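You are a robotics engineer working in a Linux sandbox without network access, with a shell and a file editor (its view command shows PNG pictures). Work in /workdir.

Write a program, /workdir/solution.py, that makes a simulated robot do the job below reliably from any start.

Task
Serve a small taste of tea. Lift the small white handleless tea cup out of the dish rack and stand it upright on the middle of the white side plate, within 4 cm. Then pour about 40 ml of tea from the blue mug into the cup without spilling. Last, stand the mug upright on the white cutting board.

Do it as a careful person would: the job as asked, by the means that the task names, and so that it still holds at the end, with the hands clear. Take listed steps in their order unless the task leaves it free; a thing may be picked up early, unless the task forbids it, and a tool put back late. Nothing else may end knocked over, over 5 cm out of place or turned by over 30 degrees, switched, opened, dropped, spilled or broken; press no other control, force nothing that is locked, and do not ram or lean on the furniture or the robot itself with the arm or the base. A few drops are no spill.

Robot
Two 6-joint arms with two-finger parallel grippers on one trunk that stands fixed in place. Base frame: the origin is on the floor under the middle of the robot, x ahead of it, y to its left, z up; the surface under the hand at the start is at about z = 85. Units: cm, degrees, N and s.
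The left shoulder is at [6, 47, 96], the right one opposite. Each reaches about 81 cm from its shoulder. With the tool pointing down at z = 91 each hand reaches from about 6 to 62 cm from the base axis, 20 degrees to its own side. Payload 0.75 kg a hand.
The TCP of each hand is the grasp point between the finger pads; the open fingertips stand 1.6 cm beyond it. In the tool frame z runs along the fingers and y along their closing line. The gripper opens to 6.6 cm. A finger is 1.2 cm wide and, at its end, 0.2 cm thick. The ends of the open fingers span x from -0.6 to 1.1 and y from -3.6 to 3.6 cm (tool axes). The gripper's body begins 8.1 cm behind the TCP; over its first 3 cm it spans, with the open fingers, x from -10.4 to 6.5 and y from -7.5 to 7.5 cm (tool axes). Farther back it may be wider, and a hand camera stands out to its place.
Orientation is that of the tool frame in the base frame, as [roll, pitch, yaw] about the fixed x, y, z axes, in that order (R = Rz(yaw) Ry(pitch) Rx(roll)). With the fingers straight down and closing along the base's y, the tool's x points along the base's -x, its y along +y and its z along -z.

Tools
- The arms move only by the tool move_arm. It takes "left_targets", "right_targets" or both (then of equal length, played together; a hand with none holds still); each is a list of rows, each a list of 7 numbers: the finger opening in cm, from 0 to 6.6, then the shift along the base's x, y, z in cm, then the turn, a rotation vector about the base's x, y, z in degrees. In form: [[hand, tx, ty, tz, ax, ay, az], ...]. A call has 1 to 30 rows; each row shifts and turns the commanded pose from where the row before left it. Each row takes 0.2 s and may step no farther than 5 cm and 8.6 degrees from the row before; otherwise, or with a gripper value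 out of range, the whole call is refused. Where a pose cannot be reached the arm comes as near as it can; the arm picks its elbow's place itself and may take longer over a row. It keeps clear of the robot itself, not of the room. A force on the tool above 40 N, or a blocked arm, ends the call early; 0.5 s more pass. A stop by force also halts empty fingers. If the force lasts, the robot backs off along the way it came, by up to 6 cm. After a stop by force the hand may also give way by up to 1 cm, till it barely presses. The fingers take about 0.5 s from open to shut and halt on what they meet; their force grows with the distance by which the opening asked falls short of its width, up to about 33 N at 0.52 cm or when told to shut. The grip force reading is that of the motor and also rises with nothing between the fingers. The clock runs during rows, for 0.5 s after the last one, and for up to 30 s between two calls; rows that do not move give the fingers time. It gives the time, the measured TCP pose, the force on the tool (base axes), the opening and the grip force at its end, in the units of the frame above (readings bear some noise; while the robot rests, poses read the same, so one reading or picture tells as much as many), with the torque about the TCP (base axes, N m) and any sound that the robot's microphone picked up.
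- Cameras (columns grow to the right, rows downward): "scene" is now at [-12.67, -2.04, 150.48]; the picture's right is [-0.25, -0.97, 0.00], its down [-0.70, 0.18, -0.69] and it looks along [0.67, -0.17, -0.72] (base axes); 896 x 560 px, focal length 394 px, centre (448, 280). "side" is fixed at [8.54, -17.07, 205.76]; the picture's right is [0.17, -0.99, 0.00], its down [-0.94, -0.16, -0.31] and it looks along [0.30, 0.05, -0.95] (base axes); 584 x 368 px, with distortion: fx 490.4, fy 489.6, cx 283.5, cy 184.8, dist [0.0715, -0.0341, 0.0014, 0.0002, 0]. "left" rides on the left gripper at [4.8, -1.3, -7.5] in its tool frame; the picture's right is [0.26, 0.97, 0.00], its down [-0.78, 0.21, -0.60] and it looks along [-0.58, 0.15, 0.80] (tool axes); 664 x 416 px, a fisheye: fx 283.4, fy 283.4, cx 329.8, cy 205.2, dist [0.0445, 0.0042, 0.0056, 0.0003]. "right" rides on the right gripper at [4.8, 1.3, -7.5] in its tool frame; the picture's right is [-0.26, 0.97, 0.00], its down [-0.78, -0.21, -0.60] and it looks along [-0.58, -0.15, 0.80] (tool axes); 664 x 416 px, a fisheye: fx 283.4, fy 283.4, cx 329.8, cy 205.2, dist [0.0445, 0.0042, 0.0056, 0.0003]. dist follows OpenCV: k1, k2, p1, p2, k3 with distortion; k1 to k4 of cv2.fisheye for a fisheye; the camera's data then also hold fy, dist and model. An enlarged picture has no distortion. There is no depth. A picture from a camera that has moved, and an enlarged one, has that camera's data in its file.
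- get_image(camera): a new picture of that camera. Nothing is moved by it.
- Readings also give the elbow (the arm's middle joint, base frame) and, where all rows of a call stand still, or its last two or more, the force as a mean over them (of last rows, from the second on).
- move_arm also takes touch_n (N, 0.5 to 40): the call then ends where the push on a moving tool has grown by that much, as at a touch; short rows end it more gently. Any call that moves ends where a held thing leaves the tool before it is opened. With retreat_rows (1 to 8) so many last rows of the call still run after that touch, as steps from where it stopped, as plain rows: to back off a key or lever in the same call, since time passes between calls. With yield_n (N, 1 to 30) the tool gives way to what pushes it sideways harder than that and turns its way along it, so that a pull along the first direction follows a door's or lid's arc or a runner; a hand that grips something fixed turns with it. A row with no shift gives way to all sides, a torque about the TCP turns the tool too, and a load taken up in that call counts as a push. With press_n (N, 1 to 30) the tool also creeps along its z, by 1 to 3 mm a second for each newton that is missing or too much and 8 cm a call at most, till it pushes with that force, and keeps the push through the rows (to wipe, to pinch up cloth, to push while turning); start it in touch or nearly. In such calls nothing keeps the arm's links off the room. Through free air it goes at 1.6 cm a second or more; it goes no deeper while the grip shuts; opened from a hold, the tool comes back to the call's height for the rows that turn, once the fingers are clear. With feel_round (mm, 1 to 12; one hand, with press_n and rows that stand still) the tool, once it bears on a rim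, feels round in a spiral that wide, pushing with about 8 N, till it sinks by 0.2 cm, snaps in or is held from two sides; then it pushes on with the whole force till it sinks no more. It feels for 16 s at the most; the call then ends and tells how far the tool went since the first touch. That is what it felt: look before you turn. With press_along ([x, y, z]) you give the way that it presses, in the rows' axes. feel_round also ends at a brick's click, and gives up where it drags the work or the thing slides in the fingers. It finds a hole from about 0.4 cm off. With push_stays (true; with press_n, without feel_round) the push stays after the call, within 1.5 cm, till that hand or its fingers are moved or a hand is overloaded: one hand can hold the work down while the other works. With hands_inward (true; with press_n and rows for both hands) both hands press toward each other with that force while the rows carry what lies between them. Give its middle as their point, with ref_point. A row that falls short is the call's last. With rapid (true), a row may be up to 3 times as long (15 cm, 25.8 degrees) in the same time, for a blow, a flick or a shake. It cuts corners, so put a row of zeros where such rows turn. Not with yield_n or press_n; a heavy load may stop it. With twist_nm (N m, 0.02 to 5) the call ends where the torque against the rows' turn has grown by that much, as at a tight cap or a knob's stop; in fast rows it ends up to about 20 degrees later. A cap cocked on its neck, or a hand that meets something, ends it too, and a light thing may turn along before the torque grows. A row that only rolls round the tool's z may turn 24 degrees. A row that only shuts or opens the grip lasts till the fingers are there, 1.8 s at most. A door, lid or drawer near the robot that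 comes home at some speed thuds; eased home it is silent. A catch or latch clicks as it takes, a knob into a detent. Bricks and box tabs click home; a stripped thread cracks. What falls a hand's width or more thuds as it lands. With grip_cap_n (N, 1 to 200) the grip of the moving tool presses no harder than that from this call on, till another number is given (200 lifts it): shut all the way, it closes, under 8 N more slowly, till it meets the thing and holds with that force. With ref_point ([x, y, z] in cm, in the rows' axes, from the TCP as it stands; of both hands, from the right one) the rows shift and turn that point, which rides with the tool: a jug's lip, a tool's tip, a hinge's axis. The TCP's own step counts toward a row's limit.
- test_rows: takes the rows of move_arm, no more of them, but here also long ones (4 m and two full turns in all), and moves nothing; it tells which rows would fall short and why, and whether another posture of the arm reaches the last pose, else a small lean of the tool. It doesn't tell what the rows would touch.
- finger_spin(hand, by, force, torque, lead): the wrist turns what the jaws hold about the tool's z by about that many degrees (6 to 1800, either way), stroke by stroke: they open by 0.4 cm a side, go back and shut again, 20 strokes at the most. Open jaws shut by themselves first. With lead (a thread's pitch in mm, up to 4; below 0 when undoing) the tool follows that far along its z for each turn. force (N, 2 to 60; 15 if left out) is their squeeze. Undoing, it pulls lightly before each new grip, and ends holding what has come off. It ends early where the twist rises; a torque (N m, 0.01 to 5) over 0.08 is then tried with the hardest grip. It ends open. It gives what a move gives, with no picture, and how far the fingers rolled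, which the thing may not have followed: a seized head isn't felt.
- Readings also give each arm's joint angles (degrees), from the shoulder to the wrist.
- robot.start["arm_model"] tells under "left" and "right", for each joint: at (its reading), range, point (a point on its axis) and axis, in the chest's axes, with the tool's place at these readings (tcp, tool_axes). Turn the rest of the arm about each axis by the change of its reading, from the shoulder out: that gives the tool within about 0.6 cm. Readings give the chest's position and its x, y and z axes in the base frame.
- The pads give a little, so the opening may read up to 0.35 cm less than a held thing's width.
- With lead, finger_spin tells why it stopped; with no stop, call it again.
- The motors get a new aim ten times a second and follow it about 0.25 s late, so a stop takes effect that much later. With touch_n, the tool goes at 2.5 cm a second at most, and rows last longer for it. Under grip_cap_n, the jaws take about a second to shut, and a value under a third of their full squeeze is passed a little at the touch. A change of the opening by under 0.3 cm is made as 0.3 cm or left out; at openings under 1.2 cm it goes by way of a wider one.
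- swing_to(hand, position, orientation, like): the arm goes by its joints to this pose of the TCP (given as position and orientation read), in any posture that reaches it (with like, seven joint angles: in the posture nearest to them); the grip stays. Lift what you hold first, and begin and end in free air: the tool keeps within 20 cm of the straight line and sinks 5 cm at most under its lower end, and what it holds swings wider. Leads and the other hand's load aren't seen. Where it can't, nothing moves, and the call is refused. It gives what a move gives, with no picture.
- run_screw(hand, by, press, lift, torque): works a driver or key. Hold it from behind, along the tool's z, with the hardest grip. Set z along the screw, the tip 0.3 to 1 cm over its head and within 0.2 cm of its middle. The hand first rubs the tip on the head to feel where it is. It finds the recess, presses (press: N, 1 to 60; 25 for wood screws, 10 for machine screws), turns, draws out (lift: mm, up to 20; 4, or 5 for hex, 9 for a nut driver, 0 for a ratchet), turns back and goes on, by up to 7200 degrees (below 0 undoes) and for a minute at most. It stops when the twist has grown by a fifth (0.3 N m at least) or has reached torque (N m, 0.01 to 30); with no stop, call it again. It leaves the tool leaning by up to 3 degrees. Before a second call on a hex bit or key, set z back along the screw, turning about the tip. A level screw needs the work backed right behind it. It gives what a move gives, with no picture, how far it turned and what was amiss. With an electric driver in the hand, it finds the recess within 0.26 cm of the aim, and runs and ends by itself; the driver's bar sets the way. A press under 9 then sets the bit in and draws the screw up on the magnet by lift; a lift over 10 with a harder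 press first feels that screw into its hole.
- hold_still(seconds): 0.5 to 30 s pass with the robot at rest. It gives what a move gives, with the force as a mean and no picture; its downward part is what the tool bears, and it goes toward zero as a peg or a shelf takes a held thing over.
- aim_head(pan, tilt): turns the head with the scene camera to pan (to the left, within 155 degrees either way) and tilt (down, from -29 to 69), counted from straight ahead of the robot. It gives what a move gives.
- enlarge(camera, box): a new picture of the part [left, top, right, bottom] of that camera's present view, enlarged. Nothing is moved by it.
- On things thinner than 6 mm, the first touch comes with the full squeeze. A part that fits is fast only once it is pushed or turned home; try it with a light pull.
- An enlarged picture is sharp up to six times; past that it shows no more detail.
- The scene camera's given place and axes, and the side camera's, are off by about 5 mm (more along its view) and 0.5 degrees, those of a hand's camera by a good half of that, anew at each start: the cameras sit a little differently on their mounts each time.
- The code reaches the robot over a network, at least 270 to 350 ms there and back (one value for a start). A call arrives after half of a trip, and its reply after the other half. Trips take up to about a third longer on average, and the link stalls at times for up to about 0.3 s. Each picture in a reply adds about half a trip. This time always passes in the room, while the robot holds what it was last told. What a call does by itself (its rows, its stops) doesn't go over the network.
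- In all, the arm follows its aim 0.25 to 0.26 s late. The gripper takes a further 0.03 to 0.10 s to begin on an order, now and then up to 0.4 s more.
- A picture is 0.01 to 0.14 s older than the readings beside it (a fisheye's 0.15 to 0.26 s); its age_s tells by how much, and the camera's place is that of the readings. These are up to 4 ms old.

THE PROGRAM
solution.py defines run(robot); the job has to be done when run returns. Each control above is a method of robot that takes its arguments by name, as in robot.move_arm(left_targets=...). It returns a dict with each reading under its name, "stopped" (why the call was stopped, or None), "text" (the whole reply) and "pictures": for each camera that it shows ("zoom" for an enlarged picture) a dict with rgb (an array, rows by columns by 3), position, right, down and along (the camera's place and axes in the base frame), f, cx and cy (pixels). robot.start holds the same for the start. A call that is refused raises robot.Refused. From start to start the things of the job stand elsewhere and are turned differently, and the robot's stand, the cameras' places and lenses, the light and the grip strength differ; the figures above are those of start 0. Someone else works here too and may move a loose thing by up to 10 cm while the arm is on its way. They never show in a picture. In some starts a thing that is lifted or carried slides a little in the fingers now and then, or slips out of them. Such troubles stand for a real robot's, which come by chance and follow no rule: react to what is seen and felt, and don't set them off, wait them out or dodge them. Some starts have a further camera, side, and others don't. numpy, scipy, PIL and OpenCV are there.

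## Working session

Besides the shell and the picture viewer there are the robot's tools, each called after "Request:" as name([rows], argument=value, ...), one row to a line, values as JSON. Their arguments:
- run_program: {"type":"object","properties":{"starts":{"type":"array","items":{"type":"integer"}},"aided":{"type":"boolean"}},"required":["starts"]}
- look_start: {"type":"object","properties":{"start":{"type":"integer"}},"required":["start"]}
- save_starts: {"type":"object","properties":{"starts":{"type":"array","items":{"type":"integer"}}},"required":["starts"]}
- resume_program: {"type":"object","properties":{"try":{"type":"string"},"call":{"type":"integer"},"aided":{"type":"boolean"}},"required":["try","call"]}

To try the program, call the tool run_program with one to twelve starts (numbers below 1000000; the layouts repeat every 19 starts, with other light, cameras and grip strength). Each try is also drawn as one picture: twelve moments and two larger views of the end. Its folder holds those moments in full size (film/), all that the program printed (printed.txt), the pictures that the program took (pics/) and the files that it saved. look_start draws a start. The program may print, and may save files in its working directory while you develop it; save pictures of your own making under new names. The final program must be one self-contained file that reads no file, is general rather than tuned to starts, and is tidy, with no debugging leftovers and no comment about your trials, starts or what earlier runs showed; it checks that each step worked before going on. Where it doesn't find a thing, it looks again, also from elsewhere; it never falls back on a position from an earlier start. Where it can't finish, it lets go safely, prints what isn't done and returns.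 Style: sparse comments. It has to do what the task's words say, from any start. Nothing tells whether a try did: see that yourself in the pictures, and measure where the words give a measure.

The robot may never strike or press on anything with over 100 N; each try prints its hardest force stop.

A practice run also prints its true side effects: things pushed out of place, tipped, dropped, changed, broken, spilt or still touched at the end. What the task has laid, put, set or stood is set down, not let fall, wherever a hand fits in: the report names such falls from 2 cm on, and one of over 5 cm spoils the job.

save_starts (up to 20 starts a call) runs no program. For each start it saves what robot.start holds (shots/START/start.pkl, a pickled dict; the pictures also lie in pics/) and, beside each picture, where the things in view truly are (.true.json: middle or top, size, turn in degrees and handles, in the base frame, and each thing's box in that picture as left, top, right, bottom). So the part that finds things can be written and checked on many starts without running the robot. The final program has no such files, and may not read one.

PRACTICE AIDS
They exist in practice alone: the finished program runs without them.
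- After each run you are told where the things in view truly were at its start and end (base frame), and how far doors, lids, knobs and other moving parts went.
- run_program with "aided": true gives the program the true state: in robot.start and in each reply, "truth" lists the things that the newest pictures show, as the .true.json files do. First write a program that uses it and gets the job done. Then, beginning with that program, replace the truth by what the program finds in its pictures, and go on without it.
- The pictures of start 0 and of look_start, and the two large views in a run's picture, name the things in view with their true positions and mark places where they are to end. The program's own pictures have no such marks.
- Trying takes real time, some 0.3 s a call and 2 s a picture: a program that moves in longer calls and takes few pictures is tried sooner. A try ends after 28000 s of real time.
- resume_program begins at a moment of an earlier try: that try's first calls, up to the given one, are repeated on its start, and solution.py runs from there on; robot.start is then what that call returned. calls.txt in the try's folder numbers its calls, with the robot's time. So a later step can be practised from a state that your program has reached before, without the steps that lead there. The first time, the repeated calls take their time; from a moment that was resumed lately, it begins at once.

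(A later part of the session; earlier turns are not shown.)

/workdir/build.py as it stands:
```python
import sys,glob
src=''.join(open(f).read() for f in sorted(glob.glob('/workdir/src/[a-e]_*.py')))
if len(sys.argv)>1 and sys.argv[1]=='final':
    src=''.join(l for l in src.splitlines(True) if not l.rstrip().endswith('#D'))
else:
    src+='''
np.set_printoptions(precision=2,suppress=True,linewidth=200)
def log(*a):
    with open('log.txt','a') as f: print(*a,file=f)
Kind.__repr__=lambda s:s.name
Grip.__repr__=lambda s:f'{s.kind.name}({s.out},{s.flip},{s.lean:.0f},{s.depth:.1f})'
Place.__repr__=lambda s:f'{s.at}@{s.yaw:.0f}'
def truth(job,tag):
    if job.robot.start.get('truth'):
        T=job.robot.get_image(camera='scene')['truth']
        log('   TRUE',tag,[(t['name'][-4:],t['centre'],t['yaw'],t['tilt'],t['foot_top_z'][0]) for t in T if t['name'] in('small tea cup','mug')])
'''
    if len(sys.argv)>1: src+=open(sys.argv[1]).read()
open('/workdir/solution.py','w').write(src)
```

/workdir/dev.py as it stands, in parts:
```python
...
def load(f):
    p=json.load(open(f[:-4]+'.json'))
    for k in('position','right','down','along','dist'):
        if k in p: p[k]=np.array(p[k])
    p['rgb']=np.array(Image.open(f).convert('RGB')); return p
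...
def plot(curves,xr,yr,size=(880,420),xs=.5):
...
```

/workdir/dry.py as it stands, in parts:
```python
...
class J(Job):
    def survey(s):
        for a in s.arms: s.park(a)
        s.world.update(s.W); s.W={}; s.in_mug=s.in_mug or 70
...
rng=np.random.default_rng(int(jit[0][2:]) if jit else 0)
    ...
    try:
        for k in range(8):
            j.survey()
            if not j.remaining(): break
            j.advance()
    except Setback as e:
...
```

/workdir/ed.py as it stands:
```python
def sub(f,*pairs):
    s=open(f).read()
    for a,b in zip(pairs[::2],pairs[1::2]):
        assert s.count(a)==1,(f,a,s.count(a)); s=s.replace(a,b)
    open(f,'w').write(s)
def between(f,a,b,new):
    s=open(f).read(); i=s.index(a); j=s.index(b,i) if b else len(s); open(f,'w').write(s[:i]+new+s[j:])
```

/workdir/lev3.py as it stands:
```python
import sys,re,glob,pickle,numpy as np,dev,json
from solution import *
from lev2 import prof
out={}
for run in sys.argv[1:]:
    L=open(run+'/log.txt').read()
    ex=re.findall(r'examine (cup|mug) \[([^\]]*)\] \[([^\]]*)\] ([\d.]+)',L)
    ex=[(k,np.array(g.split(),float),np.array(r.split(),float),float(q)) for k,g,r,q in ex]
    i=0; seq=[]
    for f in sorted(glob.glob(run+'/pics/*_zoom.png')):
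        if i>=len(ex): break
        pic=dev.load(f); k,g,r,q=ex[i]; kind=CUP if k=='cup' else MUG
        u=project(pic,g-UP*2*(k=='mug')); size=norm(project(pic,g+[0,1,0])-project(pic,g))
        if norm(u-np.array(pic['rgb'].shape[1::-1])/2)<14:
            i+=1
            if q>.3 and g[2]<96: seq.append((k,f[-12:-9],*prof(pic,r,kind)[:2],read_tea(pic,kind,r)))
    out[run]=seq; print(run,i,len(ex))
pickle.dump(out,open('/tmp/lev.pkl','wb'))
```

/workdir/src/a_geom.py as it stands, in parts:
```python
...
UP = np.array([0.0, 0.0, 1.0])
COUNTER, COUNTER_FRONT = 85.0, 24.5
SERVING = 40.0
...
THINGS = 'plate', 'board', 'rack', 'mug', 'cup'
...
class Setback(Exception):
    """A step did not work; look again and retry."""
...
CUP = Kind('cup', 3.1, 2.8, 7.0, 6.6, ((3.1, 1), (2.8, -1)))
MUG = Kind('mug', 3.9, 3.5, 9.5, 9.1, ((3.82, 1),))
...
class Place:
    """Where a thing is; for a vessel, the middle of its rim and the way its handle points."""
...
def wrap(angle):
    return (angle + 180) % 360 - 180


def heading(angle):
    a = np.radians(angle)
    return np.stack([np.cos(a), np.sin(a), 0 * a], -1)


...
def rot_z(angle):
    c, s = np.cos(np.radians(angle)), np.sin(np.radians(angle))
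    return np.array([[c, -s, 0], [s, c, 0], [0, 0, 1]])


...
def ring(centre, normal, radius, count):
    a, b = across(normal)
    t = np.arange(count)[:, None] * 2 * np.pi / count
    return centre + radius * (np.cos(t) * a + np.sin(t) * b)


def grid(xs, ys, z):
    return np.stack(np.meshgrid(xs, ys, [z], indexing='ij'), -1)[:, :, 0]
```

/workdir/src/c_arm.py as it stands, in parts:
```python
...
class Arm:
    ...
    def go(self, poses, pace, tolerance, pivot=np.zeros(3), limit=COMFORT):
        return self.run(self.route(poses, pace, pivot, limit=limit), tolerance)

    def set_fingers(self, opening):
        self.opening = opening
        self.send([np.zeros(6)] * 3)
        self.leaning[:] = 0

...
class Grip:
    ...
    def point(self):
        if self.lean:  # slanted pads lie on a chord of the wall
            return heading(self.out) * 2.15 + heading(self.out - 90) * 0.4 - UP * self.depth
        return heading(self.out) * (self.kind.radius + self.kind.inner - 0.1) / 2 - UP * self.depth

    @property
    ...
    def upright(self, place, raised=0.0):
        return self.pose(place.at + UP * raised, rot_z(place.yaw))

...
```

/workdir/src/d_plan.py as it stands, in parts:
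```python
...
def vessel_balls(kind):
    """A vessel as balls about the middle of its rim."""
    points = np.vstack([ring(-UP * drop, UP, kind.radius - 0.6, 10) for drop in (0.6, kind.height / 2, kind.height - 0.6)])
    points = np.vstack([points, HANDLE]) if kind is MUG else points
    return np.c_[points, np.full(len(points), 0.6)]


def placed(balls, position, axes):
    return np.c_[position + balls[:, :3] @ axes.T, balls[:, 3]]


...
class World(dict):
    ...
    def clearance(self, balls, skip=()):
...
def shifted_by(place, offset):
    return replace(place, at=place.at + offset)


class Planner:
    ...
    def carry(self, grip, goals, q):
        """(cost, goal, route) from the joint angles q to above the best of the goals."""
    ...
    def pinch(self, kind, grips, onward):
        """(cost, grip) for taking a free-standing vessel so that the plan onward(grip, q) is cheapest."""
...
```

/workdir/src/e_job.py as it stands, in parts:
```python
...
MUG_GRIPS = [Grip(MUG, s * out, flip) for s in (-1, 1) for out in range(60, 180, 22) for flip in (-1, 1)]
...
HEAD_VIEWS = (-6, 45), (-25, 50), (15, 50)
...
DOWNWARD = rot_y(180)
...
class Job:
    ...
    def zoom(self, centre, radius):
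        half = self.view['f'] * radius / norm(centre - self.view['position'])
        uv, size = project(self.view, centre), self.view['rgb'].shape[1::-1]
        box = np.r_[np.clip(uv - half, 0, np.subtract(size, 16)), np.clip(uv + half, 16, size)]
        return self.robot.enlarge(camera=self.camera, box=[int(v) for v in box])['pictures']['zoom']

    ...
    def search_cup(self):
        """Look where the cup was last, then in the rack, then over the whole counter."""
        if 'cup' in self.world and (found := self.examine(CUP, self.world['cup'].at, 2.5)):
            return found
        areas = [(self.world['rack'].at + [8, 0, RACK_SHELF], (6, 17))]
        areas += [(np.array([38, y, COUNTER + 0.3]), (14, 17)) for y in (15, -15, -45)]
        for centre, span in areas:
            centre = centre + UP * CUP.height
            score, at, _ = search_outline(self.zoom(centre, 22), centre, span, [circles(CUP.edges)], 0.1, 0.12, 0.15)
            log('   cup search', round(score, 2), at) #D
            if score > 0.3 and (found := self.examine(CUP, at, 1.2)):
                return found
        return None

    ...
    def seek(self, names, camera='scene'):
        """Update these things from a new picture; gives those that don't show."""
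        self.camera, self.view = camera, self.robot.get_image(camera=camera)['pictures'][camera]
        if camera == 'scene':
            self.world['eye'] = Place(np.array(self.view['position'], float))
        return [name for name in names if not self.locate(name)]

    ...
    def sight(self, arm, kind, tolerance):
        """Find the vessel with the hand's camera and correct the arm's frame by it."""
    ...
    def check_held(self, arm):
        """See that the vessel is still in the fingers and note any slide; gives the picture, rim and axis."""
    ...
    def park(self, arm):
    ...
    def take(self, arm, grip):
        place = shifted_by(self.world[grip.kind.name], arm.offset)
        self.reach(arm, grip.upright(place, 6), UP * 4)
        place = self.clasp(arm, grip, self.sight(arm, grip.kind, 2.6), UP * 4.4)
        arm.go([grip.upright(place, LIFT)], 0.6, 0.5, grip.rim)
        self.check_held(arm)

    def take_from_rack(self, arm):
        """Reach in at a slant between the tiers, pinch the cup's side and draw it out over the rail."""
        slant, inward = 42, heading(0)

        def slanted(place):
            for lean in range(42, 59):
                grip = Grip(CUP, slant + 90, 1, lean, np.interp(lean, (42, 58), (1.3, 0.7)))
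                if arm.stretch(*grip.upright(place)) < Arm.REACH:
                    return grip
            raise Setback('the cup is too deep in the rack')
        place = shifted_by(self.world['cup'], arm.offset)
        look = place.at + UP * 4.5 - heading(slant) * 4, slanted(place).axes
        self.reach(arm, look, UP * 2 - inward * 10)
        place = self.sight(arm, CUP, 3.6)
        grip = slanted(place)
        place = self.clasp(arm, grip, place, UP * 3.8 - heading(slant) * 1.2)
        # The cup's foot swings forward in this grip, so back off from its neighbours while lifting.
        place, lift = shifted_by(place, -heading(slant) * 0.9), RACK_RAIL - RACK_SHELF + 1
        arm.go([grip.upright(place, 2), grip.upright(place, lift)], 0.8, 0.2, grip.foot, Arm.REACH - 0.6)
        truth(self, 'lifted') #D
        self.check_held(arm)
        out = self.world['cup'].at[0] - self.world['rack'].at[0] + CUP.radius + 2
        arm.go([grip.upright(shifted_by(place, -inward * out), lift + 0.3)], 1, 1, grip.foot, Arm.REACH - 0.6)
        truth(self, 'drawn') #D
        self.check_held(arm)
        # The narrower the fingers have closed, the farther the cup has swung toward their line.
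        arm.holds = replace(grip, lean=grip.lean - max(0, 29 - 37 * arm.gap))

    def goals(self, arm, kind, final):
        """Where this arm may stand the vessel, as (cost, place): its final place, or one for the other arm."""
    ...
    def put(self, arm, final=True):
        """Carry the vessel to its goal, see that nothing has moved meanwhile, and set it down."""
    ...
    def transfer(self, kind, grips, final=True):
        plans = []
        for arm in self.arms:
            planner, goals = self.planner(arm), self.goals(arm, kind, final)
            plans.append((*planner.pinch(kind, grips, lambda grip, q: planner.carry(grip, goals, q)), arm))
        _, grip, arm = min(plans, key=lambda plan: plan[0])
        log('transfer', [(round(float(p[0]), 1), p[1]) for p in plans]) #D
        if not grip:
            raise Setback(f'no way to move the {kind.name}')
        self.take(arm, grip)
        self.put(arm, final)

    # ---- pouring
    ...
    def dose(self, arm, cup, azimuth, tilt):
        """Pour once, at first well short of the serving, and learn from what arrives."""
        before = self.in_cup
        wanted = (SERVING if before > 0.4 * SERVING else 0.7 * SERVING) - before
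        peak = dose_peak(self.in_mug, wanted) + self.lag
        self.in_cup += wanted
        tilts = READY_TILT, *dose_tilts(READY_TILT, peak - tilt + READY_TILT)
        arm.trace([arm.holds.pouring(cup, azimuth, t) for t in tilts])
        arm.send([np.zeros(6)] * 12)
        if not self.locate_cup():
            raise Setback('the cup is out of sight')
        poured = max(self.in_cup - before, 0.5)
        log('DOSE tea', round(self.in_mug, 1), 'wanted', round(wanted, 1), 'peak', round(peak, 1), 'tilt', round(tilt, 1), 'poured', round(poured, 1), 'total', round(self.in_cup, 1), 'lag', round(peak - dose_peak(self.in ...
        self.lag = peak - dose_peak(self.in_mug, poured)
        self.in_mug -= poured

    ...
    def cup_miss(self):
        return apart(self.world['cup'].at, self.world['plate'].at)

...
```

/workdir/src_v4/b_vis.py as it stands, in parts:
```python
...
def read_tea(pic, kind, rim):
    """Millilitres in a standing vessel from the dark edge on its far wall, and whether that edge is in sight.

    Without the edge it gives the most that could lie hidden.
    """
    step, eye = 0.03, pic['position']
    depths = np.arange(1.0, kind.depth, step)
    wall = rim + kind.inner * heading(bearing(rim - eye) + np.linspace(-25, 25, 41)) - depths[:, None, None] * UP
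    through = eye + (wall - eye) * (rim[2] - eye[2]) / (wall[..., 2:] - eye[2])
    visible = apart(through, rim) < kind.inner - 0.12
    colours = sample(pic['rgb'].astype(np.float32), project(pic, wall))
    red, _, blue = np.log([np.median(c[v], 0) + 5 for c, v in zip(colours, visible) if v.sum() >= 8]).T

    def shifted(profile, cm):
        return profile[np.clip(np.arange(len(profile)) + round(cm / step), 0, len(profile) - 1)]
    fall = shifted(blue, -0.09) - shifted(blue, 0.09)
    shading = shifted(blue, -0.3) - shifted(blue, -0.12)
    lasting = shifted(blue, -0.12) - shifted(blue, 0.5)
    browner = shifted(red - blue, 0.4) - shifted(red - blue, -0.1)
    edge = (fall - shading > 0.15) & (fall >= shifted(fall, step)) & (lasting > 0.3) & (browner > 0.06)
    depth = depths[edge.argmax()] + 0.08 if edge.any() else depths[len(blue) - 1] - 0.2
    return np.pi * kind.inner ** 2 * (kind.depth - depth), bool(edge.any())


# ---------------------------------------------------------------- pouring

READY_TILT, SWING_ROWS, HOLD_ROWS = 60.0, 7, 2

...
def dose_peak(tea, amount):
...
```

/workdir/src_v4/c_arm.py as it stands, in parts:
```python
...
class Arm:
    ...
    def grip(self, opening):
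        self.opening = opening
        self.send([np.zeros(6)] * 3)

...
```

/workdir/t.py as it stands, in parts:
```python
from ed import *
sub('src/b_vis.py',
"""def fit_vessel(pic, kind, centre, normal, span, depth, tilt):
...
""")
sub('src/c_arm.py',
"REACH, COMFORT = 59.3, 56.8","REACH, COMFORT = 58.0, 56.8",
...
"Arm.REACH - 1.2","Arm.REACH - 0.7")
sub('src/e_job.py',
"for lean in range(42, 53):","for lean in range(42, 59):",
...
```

```bash
cd /workdir; cat > lev4.py <<'EOF'
import pickle,numpy as np,sys,dev
from PIL import Image
D=pickle.load(open('/tmp/lev.pkl','rb')); step=.03
def sh(p,cm): return p[np.clip(np.arange(len(p))+round(cm/step),0,len(p)-1)]
def hinge(d,p):
    red,_,blue=p; b=red-blue
    wall=np.maximum(np.median([sh(b,-cm) for cm in np.arange(.25,.9,.06)],0),np.median(b[:len(b)*2//3]))
    on=(b-wall>.1)&(sh(b,.15)-wall>.13)&(sh(b,.4)-wall>.13)&(sh(blue,-.3)-sh(blue,.4)>.3)
    return d[on.argmax()]-.1 if on.any() else None
C={'cup':[[],[]],'mug':[[],[]]}
for run,seq in D.items():
    for kind,r,H in(('cup',2.8,6.6),('mug',3.5,9.1)):
        s=[]
        for k,n,d,p,(old,seen) in seq:
            if k!=kind: continue
            h=hinge(d,p)
            if seen or h: s.append(f"{old if seen else 0:.0f}/{np.pi*r*r*(H-h) if h else 0:.0f}")
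            if h:
                b=p[0]-p[2]; C[k][0].append((d-h,b-np.median(b[:len(b)*2//3]))); C[k][1].append((d-h,p[2]-np.interp(h-.3,d,p[2])))
        print(run[5:],kind,' '.join(s))
Image.fromarray(np.vstack([np.hstack([dev.plot(C[k][0],(-2,1),(-.2,.6),xs=.2),dev.plot(C[k][1],(-2,1),(-2,1),xs=.2)]) for k in C])).save('/tmp/m.png')
EOF
python3 lev4.py
```

```text
026_start101 cup 38/0 27/28 27/29 40/41 40/41 41/40
026_start101 mug 60/0 60/0 60/59 19/19
026_start102 cup 43/0 26/27 26/27 40/40 41/40 41/40
026_start102 mug 71/70 34/33
026_start103 cup 23/24 24/24 41/41 42/41 42/41
026_start103 mug 72/71 71/71 72/72 71/70 29/30
026_start104 cup 33/35 33/34 41/43 43/43 43/43
026_start104 mug 58/58 26/13
026_start105 cup 33/33 37/33 41/42 41/42 41/41
026_start105 mug 63/62 20/21
026_start106 cup 43/42 44/43 43/45
026_start106 mug 66/120 65/66 65/66 23/29
026_start107 cup 27/29 27/28 27/28 44/44 44/44 44/45
026_start107 mug 62/62 62/62 62/62 62/59 62/60 15/17
026_start108 cup 38/32 33/32 31/33 31/32 32/32 37/38 39/38 40/38
026_start108 mug 73/72 73/72 73/72 72/71 38/37 33/33
026_start109 cup 19/20 24/25 48/49 49/48 49/48
026_start109 mug 72/72 72/71 72/72 73/72 73/73 28/28
026_start110 cup 42/32 44/33 41/40 39/40 39/40
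026_start110 mug 62/60 62/62 62/60 60/58 29/20
024_start1 cup 27/30 27/32 41/41 41/41 41/42
024_start1 mug 64/65 64/64 63/62 63/62 19/21
024_start11 cup 41/40 41/40 41/40
024_start11 mug 67/67 62/60 60/60 62/60 17/20
024_start12 cup 32/32 33/33 41/41 42/43 41/42
024_start12 mug 62/62 62/60 62/60 18/18
024_start15 cup 42/41 41/41 41/41
024_start15 mug 74/73 74/73 73/75 73/75 72/72 32/33
024_start34 cup 29/29 30/31 41/42 41/41 41/41
024_start34 mug 66/66 65/65 65/65 65/64 22/23
024_start7 cup 22/0 28/30 42/29 41/41 40/41 41/41
024_start7 mug 62/62 20/22
```

View /tmp/m.png

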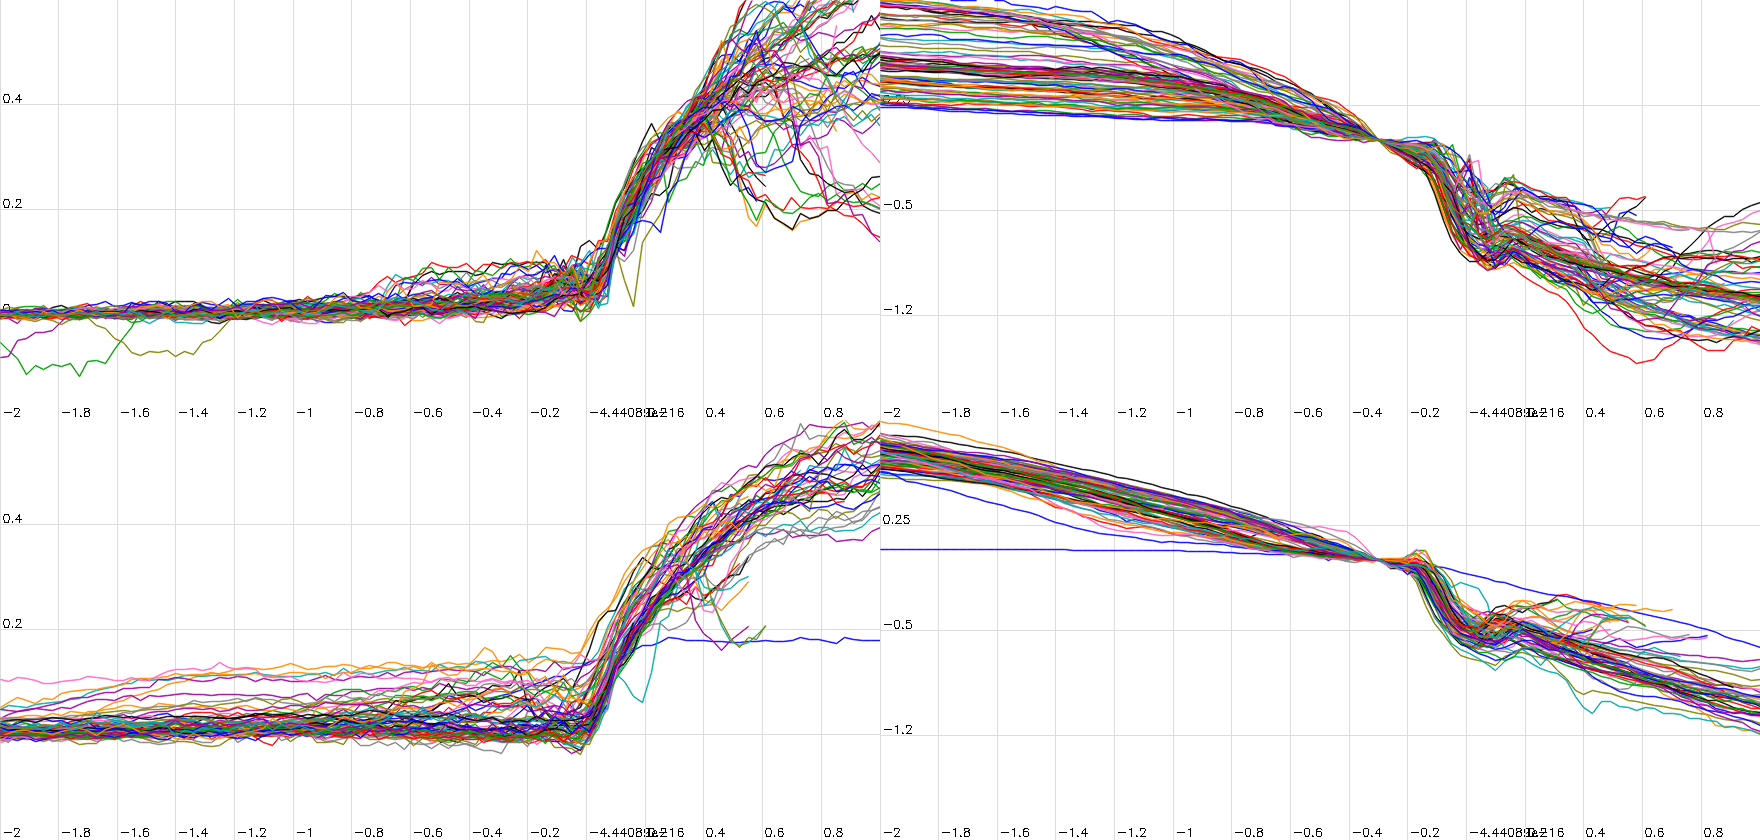

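```bash
cd /workdir; python3 - <<'EOF'
from ed import *
between('src/b_vis.py',"    fall = shifted(blue, -0.09)","\n\n# ---------------------------------------------------------------- pouring",
"""    brown = red - blue
    above = np.median([shifted(brown, -cm) for cm in np.arange(0.25, 0.9, 0.06)], 0)
    bare = np.maximum(above, np.median(brown[:len(brown) * 2 // 3]))
    darker = shifted(blue, -0.4) - shifted(blue, -0.05)
    tea = (brown - bare > 0.1) & (shifted(brown, 0.3) - bare > 0.18) & (darker > 0.2)
    depth = depths[tea.argmax()] - 0.1 if tea.any() else depths[len(brown) - 1] - 0.3
    return np.pi * kind.inner ** 2 * (kind.depth - depth), bool(tea.any())
""")
sub('src/b_vis.py','''"""Millilitres in a standing vessel from the dark edge on its far wall, and whether that edge is in sight.

    Without the edge it gives the most that could lie hidden.''','''"""Millilitres in a standing vessel from where its far wall turns brown, and whether that line is in sight.

    Without the line it gives the most that could lie hidden.''')
sub('src/e_job.py',"""        wanted = (SERVING if before > 0.4 * SERVING else 0.7 * SERVING) - before
""","""        wanted = np.clip(0.9 * (SERVING - before), 6, 0.62 * SERVING)
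""","""        self.lag = peak - dose_peak(self.in_mug, poured)
""","""        self.lag = peak - dose_peak(self.in_mug, poured) - 0.3
""")
EOF
python3 build.py; python3 lev3.py runs/026_* runs/024_* >/dev/null; python3 lev4.py | head -40
for s in 107 108 101; do grep -v sunk runs/026_start$s/log.txt | cut -c1-200 | awk '/STEP/{n++} n==1' | sed "s/, ('mug'.*//" | head -24; done
```

```text
026_start101 cup 28/28 29/29 41/41 41/41 40/40
026_start101 mug 59/59 19/19
026_start102 cup 27/27 27/27 40/40 40/40 40/40
026_start102 mug 70/70 33/33
026_start103 cup 24/24 24/24 41/41 41/41 41/41
026_start103 mug 71/71 71/71 72/72 70/70 30/30
026_start104 cup 35/35 34/34 43/43 43/43 43/43
026_start104 mug 58/58 17/13
026_start105 cup 33/33 33/33 42/42 42/42 41/41
026_start105 mug 62/62 21/21
026_start106 cup 42/42 43/43 45/45
026_start106 mug 65/120 66/66 66/66 29/29
026_start107 cup 29/29 28/28 28/28 44/44 44/44 45/45
026_start107 mug 62/62 62/62 62/62 59/59 60/60 17/17
026_start108 cup 32/32 32/32 33/33 32/32 32/32 38/38 38/38 38/38
026_start108 mug 72/72 72/72 72/72 71/71 37/37 33/33
026_start109 cup 20/20 25/25 49/49 48/48 48/48
026_start109 mug 72/72 71/71 72/72 72/72 73/73 28/28
026_start110 cup 32/32 33/33 40/40 40/40 40/40
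026_start110 mug 0/60 62/62 60/60 58/58 20/20
024_start1 cup 30/30 32/32 41/41 41/41 42/42
024_start1 mug 65/65 64/64 62/62 62/62 21/21
024_start11 cup 40/40 40/40 39/40
024_start11 mug 67/67 60/60 60/60 60/60 20/20
024_start12 cup 32/32 33/33 41/41 43/43 42/42
024_start12 mug 62/62 60/60 60/60 18/18
024_start15 cup 41/41 41/41 41/41
024_start15 mug 75/73 74/73 75/75 75/75 72/72 29/33
024_start34 cup 29/29 31/31 42/42 41/41 41/41
024_start34 mug 64/66 0/65 0/65 64/64 23/23
024_start7 cup 30/30 35/29 41/41 41/41 41/41
024_start7 mug 62/62 22/22
STEP the cup on the middle of the plate
right at [ 53.28  -5.83 101.21] miss [-0.23 -0.04 -0.01] corr 0 q [41 28 68  2 41 -2] gap 6.6 t 13.0
   sight cup [ 2.25  0.23 -0.43] [ 0.1   1.85 57.27] 0.78
   offset [ 2.26  0.39 -0.33]
right at [56.18 -1.74 98.8 ] miss [ 0.07 -0.    0.07] corr 0 q [42 41 51  0 46  0] gap 2.91 t 16.1
right at [57.24 -0.76 95.73] miss [-0.1  -0.18 -0.66] corr 0 q [42 45 50  0 42  0] gap 2.87 t 19.6
   gap 1.28 [0.1  0.14 0.54]
right at [ 56.15  -1.55 103.41] miss [ 0.12 -0.11 -0.19] corr 2 q [42 38 49  0 47  0] gap 0.87 t 32.3
   TRUE lifted [(' cup', [57.4, -3.1, 101.0], -80.0, 10, 96.9)
right at [ 45.37  -1.18 103.47] miss [-0.17 -0.22  0.04] corr 0 q [51 23 72 -9 43 13] gap 0.36 t 36.4
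   TRUE drawn [(' cup', [47.5, -2.1, 101.1], -64.0, 24, 96.3)
carry cup(132,1,26,1.3) 23.3 [27.34 -1.   92.  ]@15
right at [ 27.98   0.75 102.4 ] miss [ 0.03  0.14 -0.03] corr 0 q [67 16 80 -6 58 12] gap 0.36 t 40.5
   plate 0.8 [39.25 10.5  87.  ]@0
   board 0.69 [ 34.5 -38.   86.1]@100
right at [28.09  0.79 92.37] miss [-0.08  0.1   0.  ] corr 1 q [67 21 92 -7 41 14] gap 0.36 t 45.9
   TRUE over [(' cup', [30.1, -0.1, 89.6], -51.0, 9, 85.6)
right at [27.04 -1.27 95.52] miss [0.2  0.29 1.4 ] corr 0 q [67 16 92 -6 50 13] gap 2.87 t 60.1
right at [ 24.95 -48.7  112.13] miss [ 0.05  0.2  -0.13] corr 0 q [ -5 -31 107   0 104  -5] gap 2.87 t 64.3
   plate 0.97 [39.5 10.5 87. ]@0
   board 0.96 [ 34.5 -38.   86.1]@100
   rack 0.84 [49.75 -0.25 85.  ]@0
   examine mug [35.  -9.  94.5] [35.36 -9.49 93.68] 0.86
   mug [34.67 -9.37 94.5 ]@72 tea 61.6 True
STEP the cup on the middle of the plate
right at [ 54.35  -5.22 101.24] miss [-0.13 -0.12 -0.04] corr 0 q [41 31 64  1 43 -2] gap 6.6 t 14.4
   sight cup [ 1.   -0.28  0.22] [ 1.46 -1.98 57.25] 0.76
   offset [ 1.11 -0.43  0.24]
right at [56.45 -1.93 99.41] miss [-0.18 -0.11  0.03] corr 2 q [42 41 49  0 48  0] gap 2.9 t 21.0
right at [57.36 -1.07 96.15] miss [-0.2  -0.16 -0.51] corr 0 q [42 45 50  1 43 -1] gap 2.88 t 24.5
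   gap 1.13 [0.03 0.32 0.25]
right at [ 56.25  -1.8  103.31] miss [-0.03  0.03  0.19] corr 1 q [42 38 49  0 47  0] gap 0.36 t 35.0
   TRUE lifted [(' cup', [58.9, -2.7, 99.7], -65.0, 16, 95.3)
right at [ 44.96  -1.61 103.77] miss [0.02 0.1  0.02] corr 0 q [51 22 74 -9 43 14] gap 0.31 t 39.2
   TRUE drawn [(' cup', [47.5, -2.7, 100.2], -65.0, 14, 96.0)
carry cup(132,1,24,1.3) 23.7 [28.49  3.   92.  ]@15
right at [ 28.01   4.09 103.28] miss [ 0.   -0.02 -0.34] corr 0 q [68 24 66 -5 66 13] gap 0.31 t 43.5
   plate 0.9 [38.5 19.  87. ]@0
   board 0.61 [ 32.  -33.   86.1]@175
carry cup(132,1,24,1.3) 21.7 [28.49  3.   92.  ]@15
right at [27.91  4.04 95.21] miss [ 0.1   0.03 -0.07] corr 0 q [68 26 78 -6 52 14] gap 0.29 t 46.9
   plate 1.0 [38.   18.75 87.  ]@0
   board 0.53 [ 37.5 -33.5  86.1]@175
carry cup(132,1,24,1.3) 21.7 [28.49  3.   92.  ]@15
right at [28.02  3.97 95.02] miss [-0.01  0.1   0.12] corr 0 q [68 26 78 -6 52 14] gap 0.29 t 49.2
   plate 1.0 [38.   18.75 87.  ]@0
   board 0.54 [ 37.5 -33.5  86.1]@175
right at [28.18  4.13 93.09] miss [-0.17 -0.06 -0.15] corr 0 q [68 27 80 -6 49 15] gap 0.29 t 51.4
STEP the cup on the middle of the plate
right at [ 54.89  -4.59 100.91] miss [-0.11 -0.1   0.29] corr 0 q [41 33 60  1 44 -2] gap 6.6 t 14.8
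   sight cup [ 0.22 -0.5  -0.12] [-0.37  1.74 57.27] 0.79
   offset [ 0.19 -0.37 -0.08]
right at [55.86 -1.37 99.  ] miss [0.05 0.05 0.12] corr 0 q [43 41 51 -1 46  1] gap 2.9 t 17.6
right at [56.85 -0.35 95.66] miss [-0.05 -0.17 -0.34] corr 0 q [43 46 49 -1 43  1] gap 2.88 t 21.2
   gap 1.08 [0.02 0.15 0.22]
right at [ 55.97  -1.24 103.01] miss [-0.11  0.02  0.14] corr 2 q [42 39 48  0 47  0] gap 0.74 t 34.6
   TRUE lifted [(' cup', [57.7, -3.5, 100.6], -85.0, 10, 96.4)
right at [ 44.59  -0.79 103.68] miss [-0.04 -0.18 -0.24] corr 0 q [ 53  23  73 -11  43  16] gap 0.74 t 38.9
   TRUE drawn [(' cup', [46.1, -3.1, 101.2], -86.0, 6, 97.3)
carry cup(132,1,40,1.3) 3.7 [35.5 15.5 92.6]@30
right at [33.73 16.01 94.81] miss [0.07 0.24 0.02] corr 0 q [ 65  45  52   8  40 -11] gap 0.74 t 44.0
   plate 0.81 [36.  15.5 87. ]@0
   board 0.42 [ 41.5 -41.   86.1]@105
right at [33.76 16.25 93.26] miss [ 0.01 -0.07 -0.04] corr 0 q [ 65  48  48   6  43 -10] gap 0.74 t 46.2
   TRUE over [(' cup', [36.3, 15.0, 90.9], -56.0, 5, 87.1)
right at [33.31 14.66 97.58] miss [ 0.09 -0.02  0.05] corr 1 q [ 65  42  52   7  45 -10] gap 2.92 t 64.6
right at [ 24.9  -48.83 112.2 ] miss [ 0.1   0.32 -0.2 ] corr 0 q [ -5 -31 106   0 104  -6] gap 2.92 t 70.3
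   plate 1.0 [35.5 15.5 87. ]@0
   board 0.97 [ 41.  -41.   86.1]@105
   rack 0.91 [51.  1. 85.]@0
   examine mug [42.  -4.5 94.5] [42.05 -4.65 94.24] 0.95
   mug [41.8  -4.63 94.5 ]@-88 tea 60.4 True
```

```bash
cd /workdir; python3 - <<'EOF'
from ed import *
sub('src/e_job.py',"""        out = self.world['cup'].at[0] - self.world['rack'].at[0] + CUP.radius + 2
        arm.go([grip.upright(shifted_by(place, -inward * out), lift + 0.3)], 1, 1, grip.foot, Arm.REACH - 0.6)
        truth(self, 'drawn') #D
        self.check_held(arm)
        # The narrower the fingers have closed, the farther the cup has swung toward their line.
        arm.holds = replace(grip, lean=grip.lean - max(0, 29 - 37 * arm.gap))
""","""        out = self.world['cup'].at[0] - self.world['rack'].at[0] + CUP.radius + 2
        lift += swing() / 25
        arm.go([grip.upright(shifted_by(place, -inward * d), lift + h) for d, h in ((1.2, 0.4), (out, 0.9))],
               0.8, 1, grip.foot, Arm.REACH - 0.6)
        truth(self, 'drawn') #D
        self.check_held(arm)
        arm.holds = replace(grip, lean=grip.lean - swing(), depth=grip.depth - swing() / 20)
""","""            raise Setback('the cup is too deep in the rack')
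""","""            raise Setback('the cup is too deep in the rack')

        def swing():
            \"\"\"The narrower the fingers close, the farther the cup swings toward their line and the lower it hangs.\"\"\"
            return max(0, 29 - 37 * arm.gap)
""")
EOF
for s in 102 109; do grep -v sunk runs/026_start$s/log.txt | cut -c1-200 | grep -E "STEP|SETB|examine cup|cup search|sight|TRUE over" | sed "s/, ('mug'.*//" | head -20 | tail -16; done
```

```text
   TRUE over [(' cup', [30.0, 1.0, 90.7], -61.0, 10, 86.6)
   examine cup [31.63  0.   92.  ] [31.51  0.71 92.69] 0.98
STEP the cup on the middle of the plate
   sight cup [ 0.54 -2.38  1.17] [ 1.59  2.33 57.23] 0.17
SETBACK the cup is not where it was
   examine cup [32.03  0.73 92.  ] [33.62 -0.92 93.05] 0.15
   cup search 0.27 [59.    5.35 96.7 ]
   cup search 0.21 [26.2  8.3 92.3]
   cup search 0.98 [35.1 -6.7 92.3]
   examine cup [35.1 -6.7 92. ] [34.88 -6.72 92.63] 0.98
STEP the cup on the middle of the plate
   sight cup [-2.46 -0.   -0.03] [ 4.4  -2.62 57.07] 0.69
   TRUE over [(' cup', [29.6, 0.2, 91.0], -65.0, 6, 87.0)
   examine cup [31.76  0.   92.  ] [31.1  -0.24 92.57] 0.98
STEP the cup on the middle of the plate
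   sight cup [-1.68 -0.08 -0.12] [-1.38 -1.32 57.27] 0.93
   TRUE over [(' cup', [30.2, 0.4, 90.5], -68.0, 6, 86.7)
   examine cup [29.8  0.  92. ] [31.37 -0.29 91.79] 0.98
STEP the cup on the middle of the plate
   sight cup [ 3.28 -1.84 -0.29] [-3.95  2.28 57.12] 0.15
SETBACK the cup is not where it was
   examine cup [31.21 -0.29 92.  ] [32.37 -2.31 92.87] 0.16
   cup search 0.29 [57.4   7.95 96.7 ]
   cup search 0.25 [49.8 27.4 92.3]
   cup search 0.86 [37.3 -3.  92.3]
   examine cup [37.3 -3.  92. ] [37.91 -3.03 91.64] 0.98
STEP the cup on the middle of the plate
   sight cup [-0.51  1.24  0.38] [ 1.69 -0.87 57.27] 0.95
   TRUE over [(' cup', [37.8, 18.8, 91.4], -36.0, 2, 87.7)
   examine cup [37.75 17.25 92.6 ] [38.61 17.94 92.29] 0.82
STEP the tea in the cup
   sight mug [-0.91  1.15  0.3 ] [ 1.71 -3.76 57.15] 0.77
```

```bash
cd /workdir; grep -h -m1 "cup search" runs/02[46]_*/log.txt | awk '{printf "%s ", $3}'; echo; python3 - <<'EOF'
from ed import *
sub('dry.py',"""    try:
        for k in range(8):
            j.survey()
""","""    mv=[a[2:] for a in sys.argv if a.startswith('-m')]
    def nudge(name):
        w=j.world; kind={'mug':MUG,'cup':CUP}.get(name)
        for _ in range(200):
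            at=w[name].at+heading(rng.uniform(0,360))*rng.uniform(5,10); yaw=w[name].yaw+rng.uniform(-20,20)
            if kind: ok=at[0]>COUNTER_FRONT+kind.radius and w.clearance(placed(vessel_balls(kind),at,rot_z(yaw)),(name,'counter'))>.8
            else:
                b=np.c_[ring(at,UP,10,24) if name=='plate' else at+(grid(np.linspace(-15,15,9),np.linspace(-9.5,9.5,6),0).reshape(-1,3))@rot_z(yaw).T]; b=np.c_[b[:,:2],0*b[:,0]+86,0*b[:,0]]
                ok=b[:,0].min()>23 and w.clearance(b,(name,'counter'))>.3
            if ok: w[name]=Place(at,yaw); j.story.append(f'[{name}>{at[0]:.0f},{at[1]:.0f}@{yaw:.0f}]'); return
    try:
        for k in range(8):
            j.survey()
            if mv and k==1 and (mv[0]!='cup' or j.cup_miss()>5) and (mv[0]!='plate' or j.cup_miss()>5): nudge(mv[0])
""")
EOF
python3 build.py; (python3 dry.py -mmug -j1 > /tmp/d1.txt 2>&1; python3 dry.py -mboard -j4 > /tmp/d3.txt 2>&1 ) & python3 dry.py -mmug -j2 > /tmp/d2.txt 2>&1;  python3 dry.py 4 5 7 8 11 13 14 15 17 -mcup -j5 > /tmp/d4.txt 2>&1; wait; grep -h SETB /tmp/d[1234].txt | cut -c1-330
```

```text
0.65 0.62 0.74 0.66 0.76 0.73 0.72 0.71 0.73 0.79 0.75 0.68 0.66 0.72 0.76 0.67 
13 r:cup(132,1,L42)->28,3@15 [mug>45,-4@144] l:cup(90,1)->38,18@40 SETBACK no way to move the mug [('transfer', 1077)] rows 195 room (2.2, 'put', 'transfer', 2) 11s ['the tea in the cup', 'the mug on the board']
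15 r:cup(132,1,L52)->30,0@-45 [mug>47,-2@163] l:cup(150,1)->37,22@-20 SETBACK no way to move the mug [('transfer', 1077)] rows 198 room (1.4, 'put', 'advance', 0) 12s ['the tea in the cup', 'the mug on the board']
8 r:cup(132,1,L42)->29,1@15 [mug>44,1@-117] l:cup(30,1)->34,23@40 SETBACK no way to move the mug [('transfer', 1077)] rows 201 room (2.2, 'put', 'transfer', 2) 11s ['the tea in the cup', 'the mug on the board']
11 r:cup(132,1,L42)->29,12@0 [mug>44,-0@159] l:cup(210,-1)->37,25@20 SETBACK no way to move the mug [('transfer', 1077)] rows 205 room (2.2, 'put', 'transfer', 2) 8s ['the tea in the cup', 'the mug on the board']
```

```bash
cd /workdir; python3 - <<'EOF'
from ed import *
sub('src/c_arm.py',"""        if self.lean:  # slanted pads lie on a chord of the wall
            return heading(self.out) * 2.15 + heading(self.out - 90) * 0.4 - UP * self.depth
        return heading(self.out) * (self.kind.radius + self.kind.inner - 0.1) / 2 - UP * self.depth
""","""        slant = min(self.lean / 42, 1)  # slanted pads lie on a chord of the wall
        radius = (self.kind.radius + self.kind.inner - 0.1) / 2 - 0.75 * slant ** 2
        return heading(self.out) * radius + heading(self.out - 90 * self.flip) * 0.4 * slant - UP * self.depth
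""")
sub('src/e_job.py',"""        plans = []
        for arm in self.arms:
            planner, goals = self.planner(arm), self.goals(arm, kind, final)
            plans.append((*planner.pinch(kind, grips, lambda grip, q: planner.carry(grip, goals, q)), arm))
        _, grip, arm = min(plans, key=lambda plan: plan[0])
        log('transfer', [(round(float(p[0]), 1), p[1]) for p in plans]) #D
        if not grip:
            raise Setback(f'no way to move the {kind.name}')
        self.take(arm, grip)
        self.put(arm, final)
""","""        \"\"\"Move a free-standing vessel with the arm that does it best; a slanted hand reaches farther.\"\"\"
        for choice in (grips, [replace(grip, lean=25, depth=1.9) for grip in grips]):
            plans = []
            for arm in self.arms:
                planner, goals = self.planner(arm), self.goals(arm, kind, final)
                plans.append((*planner.pinch(kind, choice, lambda grip, q: planner.carry(grip, goals, q)), arm))
            _, grip, arm = min(plans, key=lambda plan: plan[0])
            log('transfer', [(round(float(p[0]), 1), p[1]) for p in plans]) #D
            if grip:
                self.take(arm, grip)
                return self.put(arm, final)
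        raise Setback(f'no way to move the {kind.name}')
""","if score > 0.3 and (found","if score > 0.4 and (found")
sub('dry.py',"""            if mv and k==1 and (mv[0]!='cup' or j.cup_miss()>5) and (mv[0]!='plate' or j.cup_miss()>5): nudge(mv[0])""",
"""            if mv and k==(mv[0]!='plate') and (mv[0]!='cup' or j.cup_miss()>5): nudge(mv[0])""")
EOF
python3 build.py; (python3 dry.py -mmug -j1 > /tmp/d1.txt 2>&1;  ) & python3 dry.py -mplate -j2 > /tmp/d2.txt 2>&1; wait; cut -c1-250 /tmp/d1.txt /tmp/d2.txt
```

```text
0 r:cup(132,1,L42)->35,10@20 [mug>42,-12@134] r:mug(148,-1)->29,-5@-156 l:mug(-90,-1)->29,-5@172 r:mug(170,-1)->38,-39@120 rows 451 room (2.9, 'reach', 'take', 2) 5s 
1 r:cup(132,1,L42)->37,16@30 [mug>34,-4@171] r:mug(126,-1)->30,0@-168 l:mug(-60,-1)->30,0@173 r:mug(60,1)->36,-30@150 rows 454 room (1.6, 'put', 'advance', 0) 7s 
2 r:cup(132,1,L42)->39,12@20 [mug>36,-28@102] r:mug(-60,1)->31,-3@-169 l:mug(-75,-1)->31,-3@170 r:mug(60,1)->41,-45@120 rows 474 room (3.0, 'pour', 'advance', 3) 6s 
3 r:cup(132,1,L42)->36,11@20 [mug>46,-7@90] r:mug(126,-1)->29,-4@-171 l:mug(-75,-1)->30,-4@171 r:mug(-60,1)->42,-44@120 rows 467 room (1.5, 'put', 'transfer', 4) 6s 
4 r:cup(132,1,L42)->29,10@-15 [mug>39,-1@-43] l:cup(30,1)->37,24@10 r:mug(-82,-1)->31,0@13 l:mug(105,-1)->32,0@61 r:mug(126,1)->42,-36@30 rows 522 room (2.2, 'put', 'transfer', 2) 11s 
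5 r:cup(132,1,L42)->29,5@0 [mug>39,-7@-34] l:cup(300,-1)->36,21@20 r:mug(-170,1)->31,0@13 l:mug(105,-1)->32,0@91 r:mug(-170,-1)->39,-40@30 rows 513 room (2.2, 'put', 'transfer', 2) 14s 
6 r:cup(132,1,L42)->35,15@30 [mug>40,-14@-94] r:mug(-60,1)->30,-2@-139 l:mug(-105,-1)->28,0@-45 r:mug(-148,1)->40,-42@-90 rows 430 room (1.4, 'put', 'advance', 0) 6s 
7 r:cup(132,1,L42)->30,0@15 [mug>35,-11@34] l:cup(90,1)->39,18@40 r:mug(126,1)->31,0@43 l:mug(75,-1)->32,1@132 r:mug(82,1)->42,-34@90 rows 502 room (2.2, 'put', 'transfer', 2) 19s 
8 r:cup(132,1,L42)->29,0@15 [mug>37,5@-119] l:cup(180,-1)->35,24@40 l:mug(-60,-1)->31,4@-46 r:mug(-82,1)->48,-39@-90 rows 445 room (1.9, 'put', 'transfer', 2) 8s 
9 r:cup(132,1,L42)->40,16@30 [mug>38,-15@-181] r:mug(60,-1)->32,0@-167 l:mug(-60,-1)->31,0@172 r:mug(60,1)->41,-40@120 rows 456 room (3.1, 'put', 'transfer', 4) 7s 
10 r:cup(132,1,L42)->37,14@30 [mug>39,-17@77] r:mug(148,1)->30,-1@11 l:mug(120,-1)->30,-2@-8 r:mug(-126,1)->42,-41@-60 rows 469 room (3.0, 'pour', 'advance', 3) 7s 
11 r:cup(132,1,L42)->28,11@0 [mug>35,-6@137] l:cup(210,-1)->37,25@20 r:mug(104,-1)->30,0@-168 l:mug(-60,-1)->29,3@-45 r:mug(-60,-1)->34,-34@-90 rows 507 room (2.0, 'go', 'put', 0) 10s 
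12 r:cup(132,1,L42)->40,10@20 [mug>31,-8@72] r:mug(-60,-1)->30,-4@11 l:mug(105,-1)->30,-3@-8 r:mug(-60,-1)->37,-40@-60 rows 453 room (3.1, 'put', 'transfer', 4) 6s 
13 r:cup(132,1,L42)->28,3@15 [mug>45,-4@144] l:cup(90,1)->38,18@40 r:mug(126,-1,L25)->29,0@-169 l:mug(-60,-1)->28,2@-45 r:mug(-60,-1)->37,-34@-90 rows 498 room (2.2, 'put', 'transfer', 2) 18s 
14 r:cup(132,1,L42)->30,0@15 [mug>38,-13@137] l:cup(60,1)->38,18@40 r:mug(104,-1)->31,0@-167 l:mug(-60,-1)->32,0@171 r:mug(60,1)->42,-47@120 rows 529 room (2.2, 'put', 'transfer', 2) 19s 
15 r:cup(132,1,L52)->30,0@-45 [mug>47,-2@163] l:cup(150,1)->37,22@-20 r:mug(104,-1,L25)->31,0@-167 l:mug(-60,-1)->31,3@-46 r:mug(-60,-1)->40,-37@-90 rows 500 room (1.4, 'put', 'advance', 0) 18s 
16 r:cup(132,1,L42)->36,11@20 [mug>31,-4@161] l:mug(-60,-1)->30,-4@171 r:mug(-170,-1)->38,-34@120 rows 378 room (3.1, 'put', 'transfer', 3) 3s 
17 r:cup(132,1,L42)->28,0@15 [mug>42,-8@54] l:cup(180,-1)->38,25@40 r:mug(126,1)->29,0@41 l:mug(90,-1)->29,0@94 r:mug(82,1)->39,-37@60 rows 501 room (2.2, 'put', 'transfer', 2) 20s 
18 r:cup(132,1,L42)->39,14@30 [mug>36,-14@37] r:mug(-60,-1)->32,-2@13 l:mug(105,-1)->31,-3@31 r:mug(-60,-1)->45,-40@-30 rows 443 room (1.2, 'put', 'transfer', 4) 7s 
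0 [plate>37,18@7] r:cup(132,1,L42)->29,2@30 l:cup(330,1)->37,18@50 r:mug(104,-1)->30,0@-168 l:mug(-60,-1)->29,2@-45 r:mug(-104,1)->37,-40@-90 rows 487 room (2.2, 'put', 'transfer', 2) 20s 
1 [plate>35,22@-11] r:cup(132,1,L42)->31,4@15 l:cup(210,-1)->35,22@30 r:mug(60,-1)->32,0@-166 l:mug(-60,-1)->30,3@-46 r:mug(-60,-1)->38,-31@-90 rows 488 room (2.2, 'put', 'transfer', 2) 12s 
2 [plate>37,4@-12] r:cup(132,1,L42)->37,4@20 SETBACK no way to move the mug [('transfer', 1081)] rows 110 room (3.8, 'put', 'advance', 1) 2s ['the tea in the cup', 'the mug on the board']
3 [plate>35,3@5] r:cup(132,1,L42)->35,3@20 SETBACK no way to move the mug [('transfer', 1081)] rows 111 room (1.7, 'put', 'advance', 1) 2s ['the tea in the cup', 'the mug on the board']
4 [plate>39,20@-18] r:cup(132,1,L42)->29,9@-15 l:cup(180,-1)->39,20@0 l:mug(-120,-1)->30,1@-47 r:mug(-126,1)->41,-36@-90 rows 415 room (2.1, 'go', 'put', 1) 6s 
5 [plate>38,28@-8] r:cup(132,1,L42)->30,5@0 l:cup(90,1)->38,28@30 l:mug(120,-1)->33,0@61 r:mug(-126,-1)->39,-40@0 rows 457 room (2.2, 'put', 'transfer', 2) 8s 
6 [plate>39,21@7] r:cup(132,1,L42)->30,0@15 l:cup(120,-1)->39,21@40 r:mug(-60,1)->31,-1@-138 l:mug(-75,-1)->29,3@-45 r:mug(-60,-1)->41,-43@-90 rows 515 room (2.2, 'put', 'transfer', 2) 16s 
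7 [plate>34,23@12] r:cup(132,1,L42)->31,0@15 l:cup(30,1)->34,23@40 r:mug(126,1)->32,0@44 l:mug(75,-1)->32,1@131 r:mug(60,1)->42,-34@90 rows 499 room (2.2, 'put', 'transfer', 2) 20s 
8 [plate>37,29@-1] r:cup(132,1,L42)->30,0@15 l:cup(90,1)->37,29@50 l:mug(-120,-1)->32,0@-49 r:mug(-126,1)->48,-40@-90 rows 457 room (2.2, 'put', 'transfer', 2) 14s 
9 [plate>36,6@-10] r:cup(132,1,L42)->36,6@20 SETBACK no way to move the mug [('transfer', 1081)] rows 111 room (3.8, 'put', 'advance', 1) 2s ['the tea in the cup', 'the mug on the board']
10 [plate>35,4@-16] r:cup(132,1,L42)->35,4@20 SETBACK no way to move the mug [('transfer', 1081)] rows 109 room (3.7, 'put', 'advance', 1) 2s ['the tea in the cup', 'the mug on the board']
11 [plate>35,18@-17] r:cup(132,1,L42)->27,-4@15 l:cup(120,1)->35,18@30 l:mug(-60,-1)->29,0@174 r:mug(60,1)->34,-35@150 rows 507 room (2.0, 'go', 'put', 1) 6s 
12 [plate>40,3@-20] r:cup(132,1,L42)->40,3@-20 l:mug(104,-1,L25)->31,18@56 SETBACK a pose is out of reach for the left arm [('pour', 1162), ('put', 1050), ('run', 531)] rows 301 room (1.6, 'pour', 'advance', 3) 7s ['the mug on the board']
13 [plate>40,28@-3] r:cup(132,1,L43)->30,4@15 l:cup(30,1)->40,28@50 r:mug(104,-1)->31,0@-167 l:mug(-60,-1)->32,0@171 r:mug(104,-1)->40,-33@120 rows 529 room (1.5, 'put', 'transfer', 2) 12s 
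14 [plate>37,25@-3] r:cup(132,1,L42)->30,0@15 l:cup(180,-1)->37,25@40 r:mug(82,-1)->30,0@-168 l:mug(-60,-1)->29,3@-45 r:mug(-60,-1)->40,-48@-120 rows 494 room (2.2, 'put', 'transfer', 2) 19s 
15 [plate>40,28@-8] r:cup(132,1,L50)->30,0@-60 l:cup(210,-1)->39,28@-30 r:mug(60,1)->31,0@-167 l:mug(-60,-1)->31,0@172 r:mug(148,-1)->40,-35@120 rows 563 room (2.2, 'put', 'transfer', 2) 17s 
16 [plate>41,19@-13] r:cup(132,1,L42)->31,2@-30 l:cup(240,-1)->40,19@-10 r:mug(104,-1)->32,0@-166 l:mug(-60,-1)->30,4@-46 r:mug(-60,-1)->38,-34@-90 rows 490 room (2.2, 'put', 'transfer', 2) 14s 
17 [plate>35,34@-16] r:cup(132,1,L42)->30,0@15 l:cup(180,-1)->35,34@50 r:mug(148,1)->31,0@43 l:mug(90,-1)->30,1@133 r:mug(82,1)->40,-37@90 rows 511 room (2.2, 'put', 'pour', 4) 21s 
18 [plate>35,21@9] r:cup(132,1,L42)->30,0@15 l:cup(60,1)->35,21@40 r:mug(-126,-1)->30,0@43 l:mug(75,-1)->30,1@133 r:mug(82,1)->43,-40@90 rows 520 room (2.2, 'put', 'transfer', 2) 19s 
```

```bash
cd /workdir; cat > x4.py <<'EOF'

_run=run
def run(robot):
    global HEAD_VIEWS
    job=Job(robot); job.survey(); W=dict(job.world)
    for arm in job.arms:
        j=Job(robot); j.arms=job.arms; j.world.update({k:W[k] for k in ('plate','board','rack')})
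        arm.go([(arm.shoulder + [18, -30 * arm.hand, 22], DOWNWARD)], 3.5, 4)
        miss=j.seek(('mug','cup'),arm.side); miss+=j.seek(('plate','board','rack'),arm.side)
        log('LOOKOUT',arm.side,miss,{k:(j.world[k].at-W[k].at,round(wrap(j.world[k].yaw-W[k].yaw))) for k in THINGS if k not in miss})
        job.park(arm)
    arm=job.right; arm.set_fingers(0); log('EMPTY',arm.gap); arm.set_fingers(6.6)
    p=job.planner(arm); goals=[(0,Place(np.array([45,y,94.5]),yaw)) for y in (-3,-5) for yaw in range(0,360,30)]
    goals=[g for g in goals if job.world.clearance(placed(vessel_balls(MUG),g[1].at,rot_z(g[1].yaw)),('mug','counter'))>1.2]
    cost,grip=p.pinch(MUG,[replace(g,lean=25,depth=1.9) for g in MUG_GRIPS],lambda g,q:p.carry(g,goals,q))
    log('LEAN',cost,grip)
    if grip:
        job.goals=lambda *a:goals
        job.take(arm,grip); truth(job,'lean lifted'); job.put(arm); truth(job,'lean put')
    del job.goals
    job.park(arm)
    robot.start=dict(robot.start,**{k:v for k,v in robot.hold_still(seconds=.5).items() if k!='pictures'})
    _run(robot)
EOF
python3 build.py x4.py
```

```text
(no output)
```

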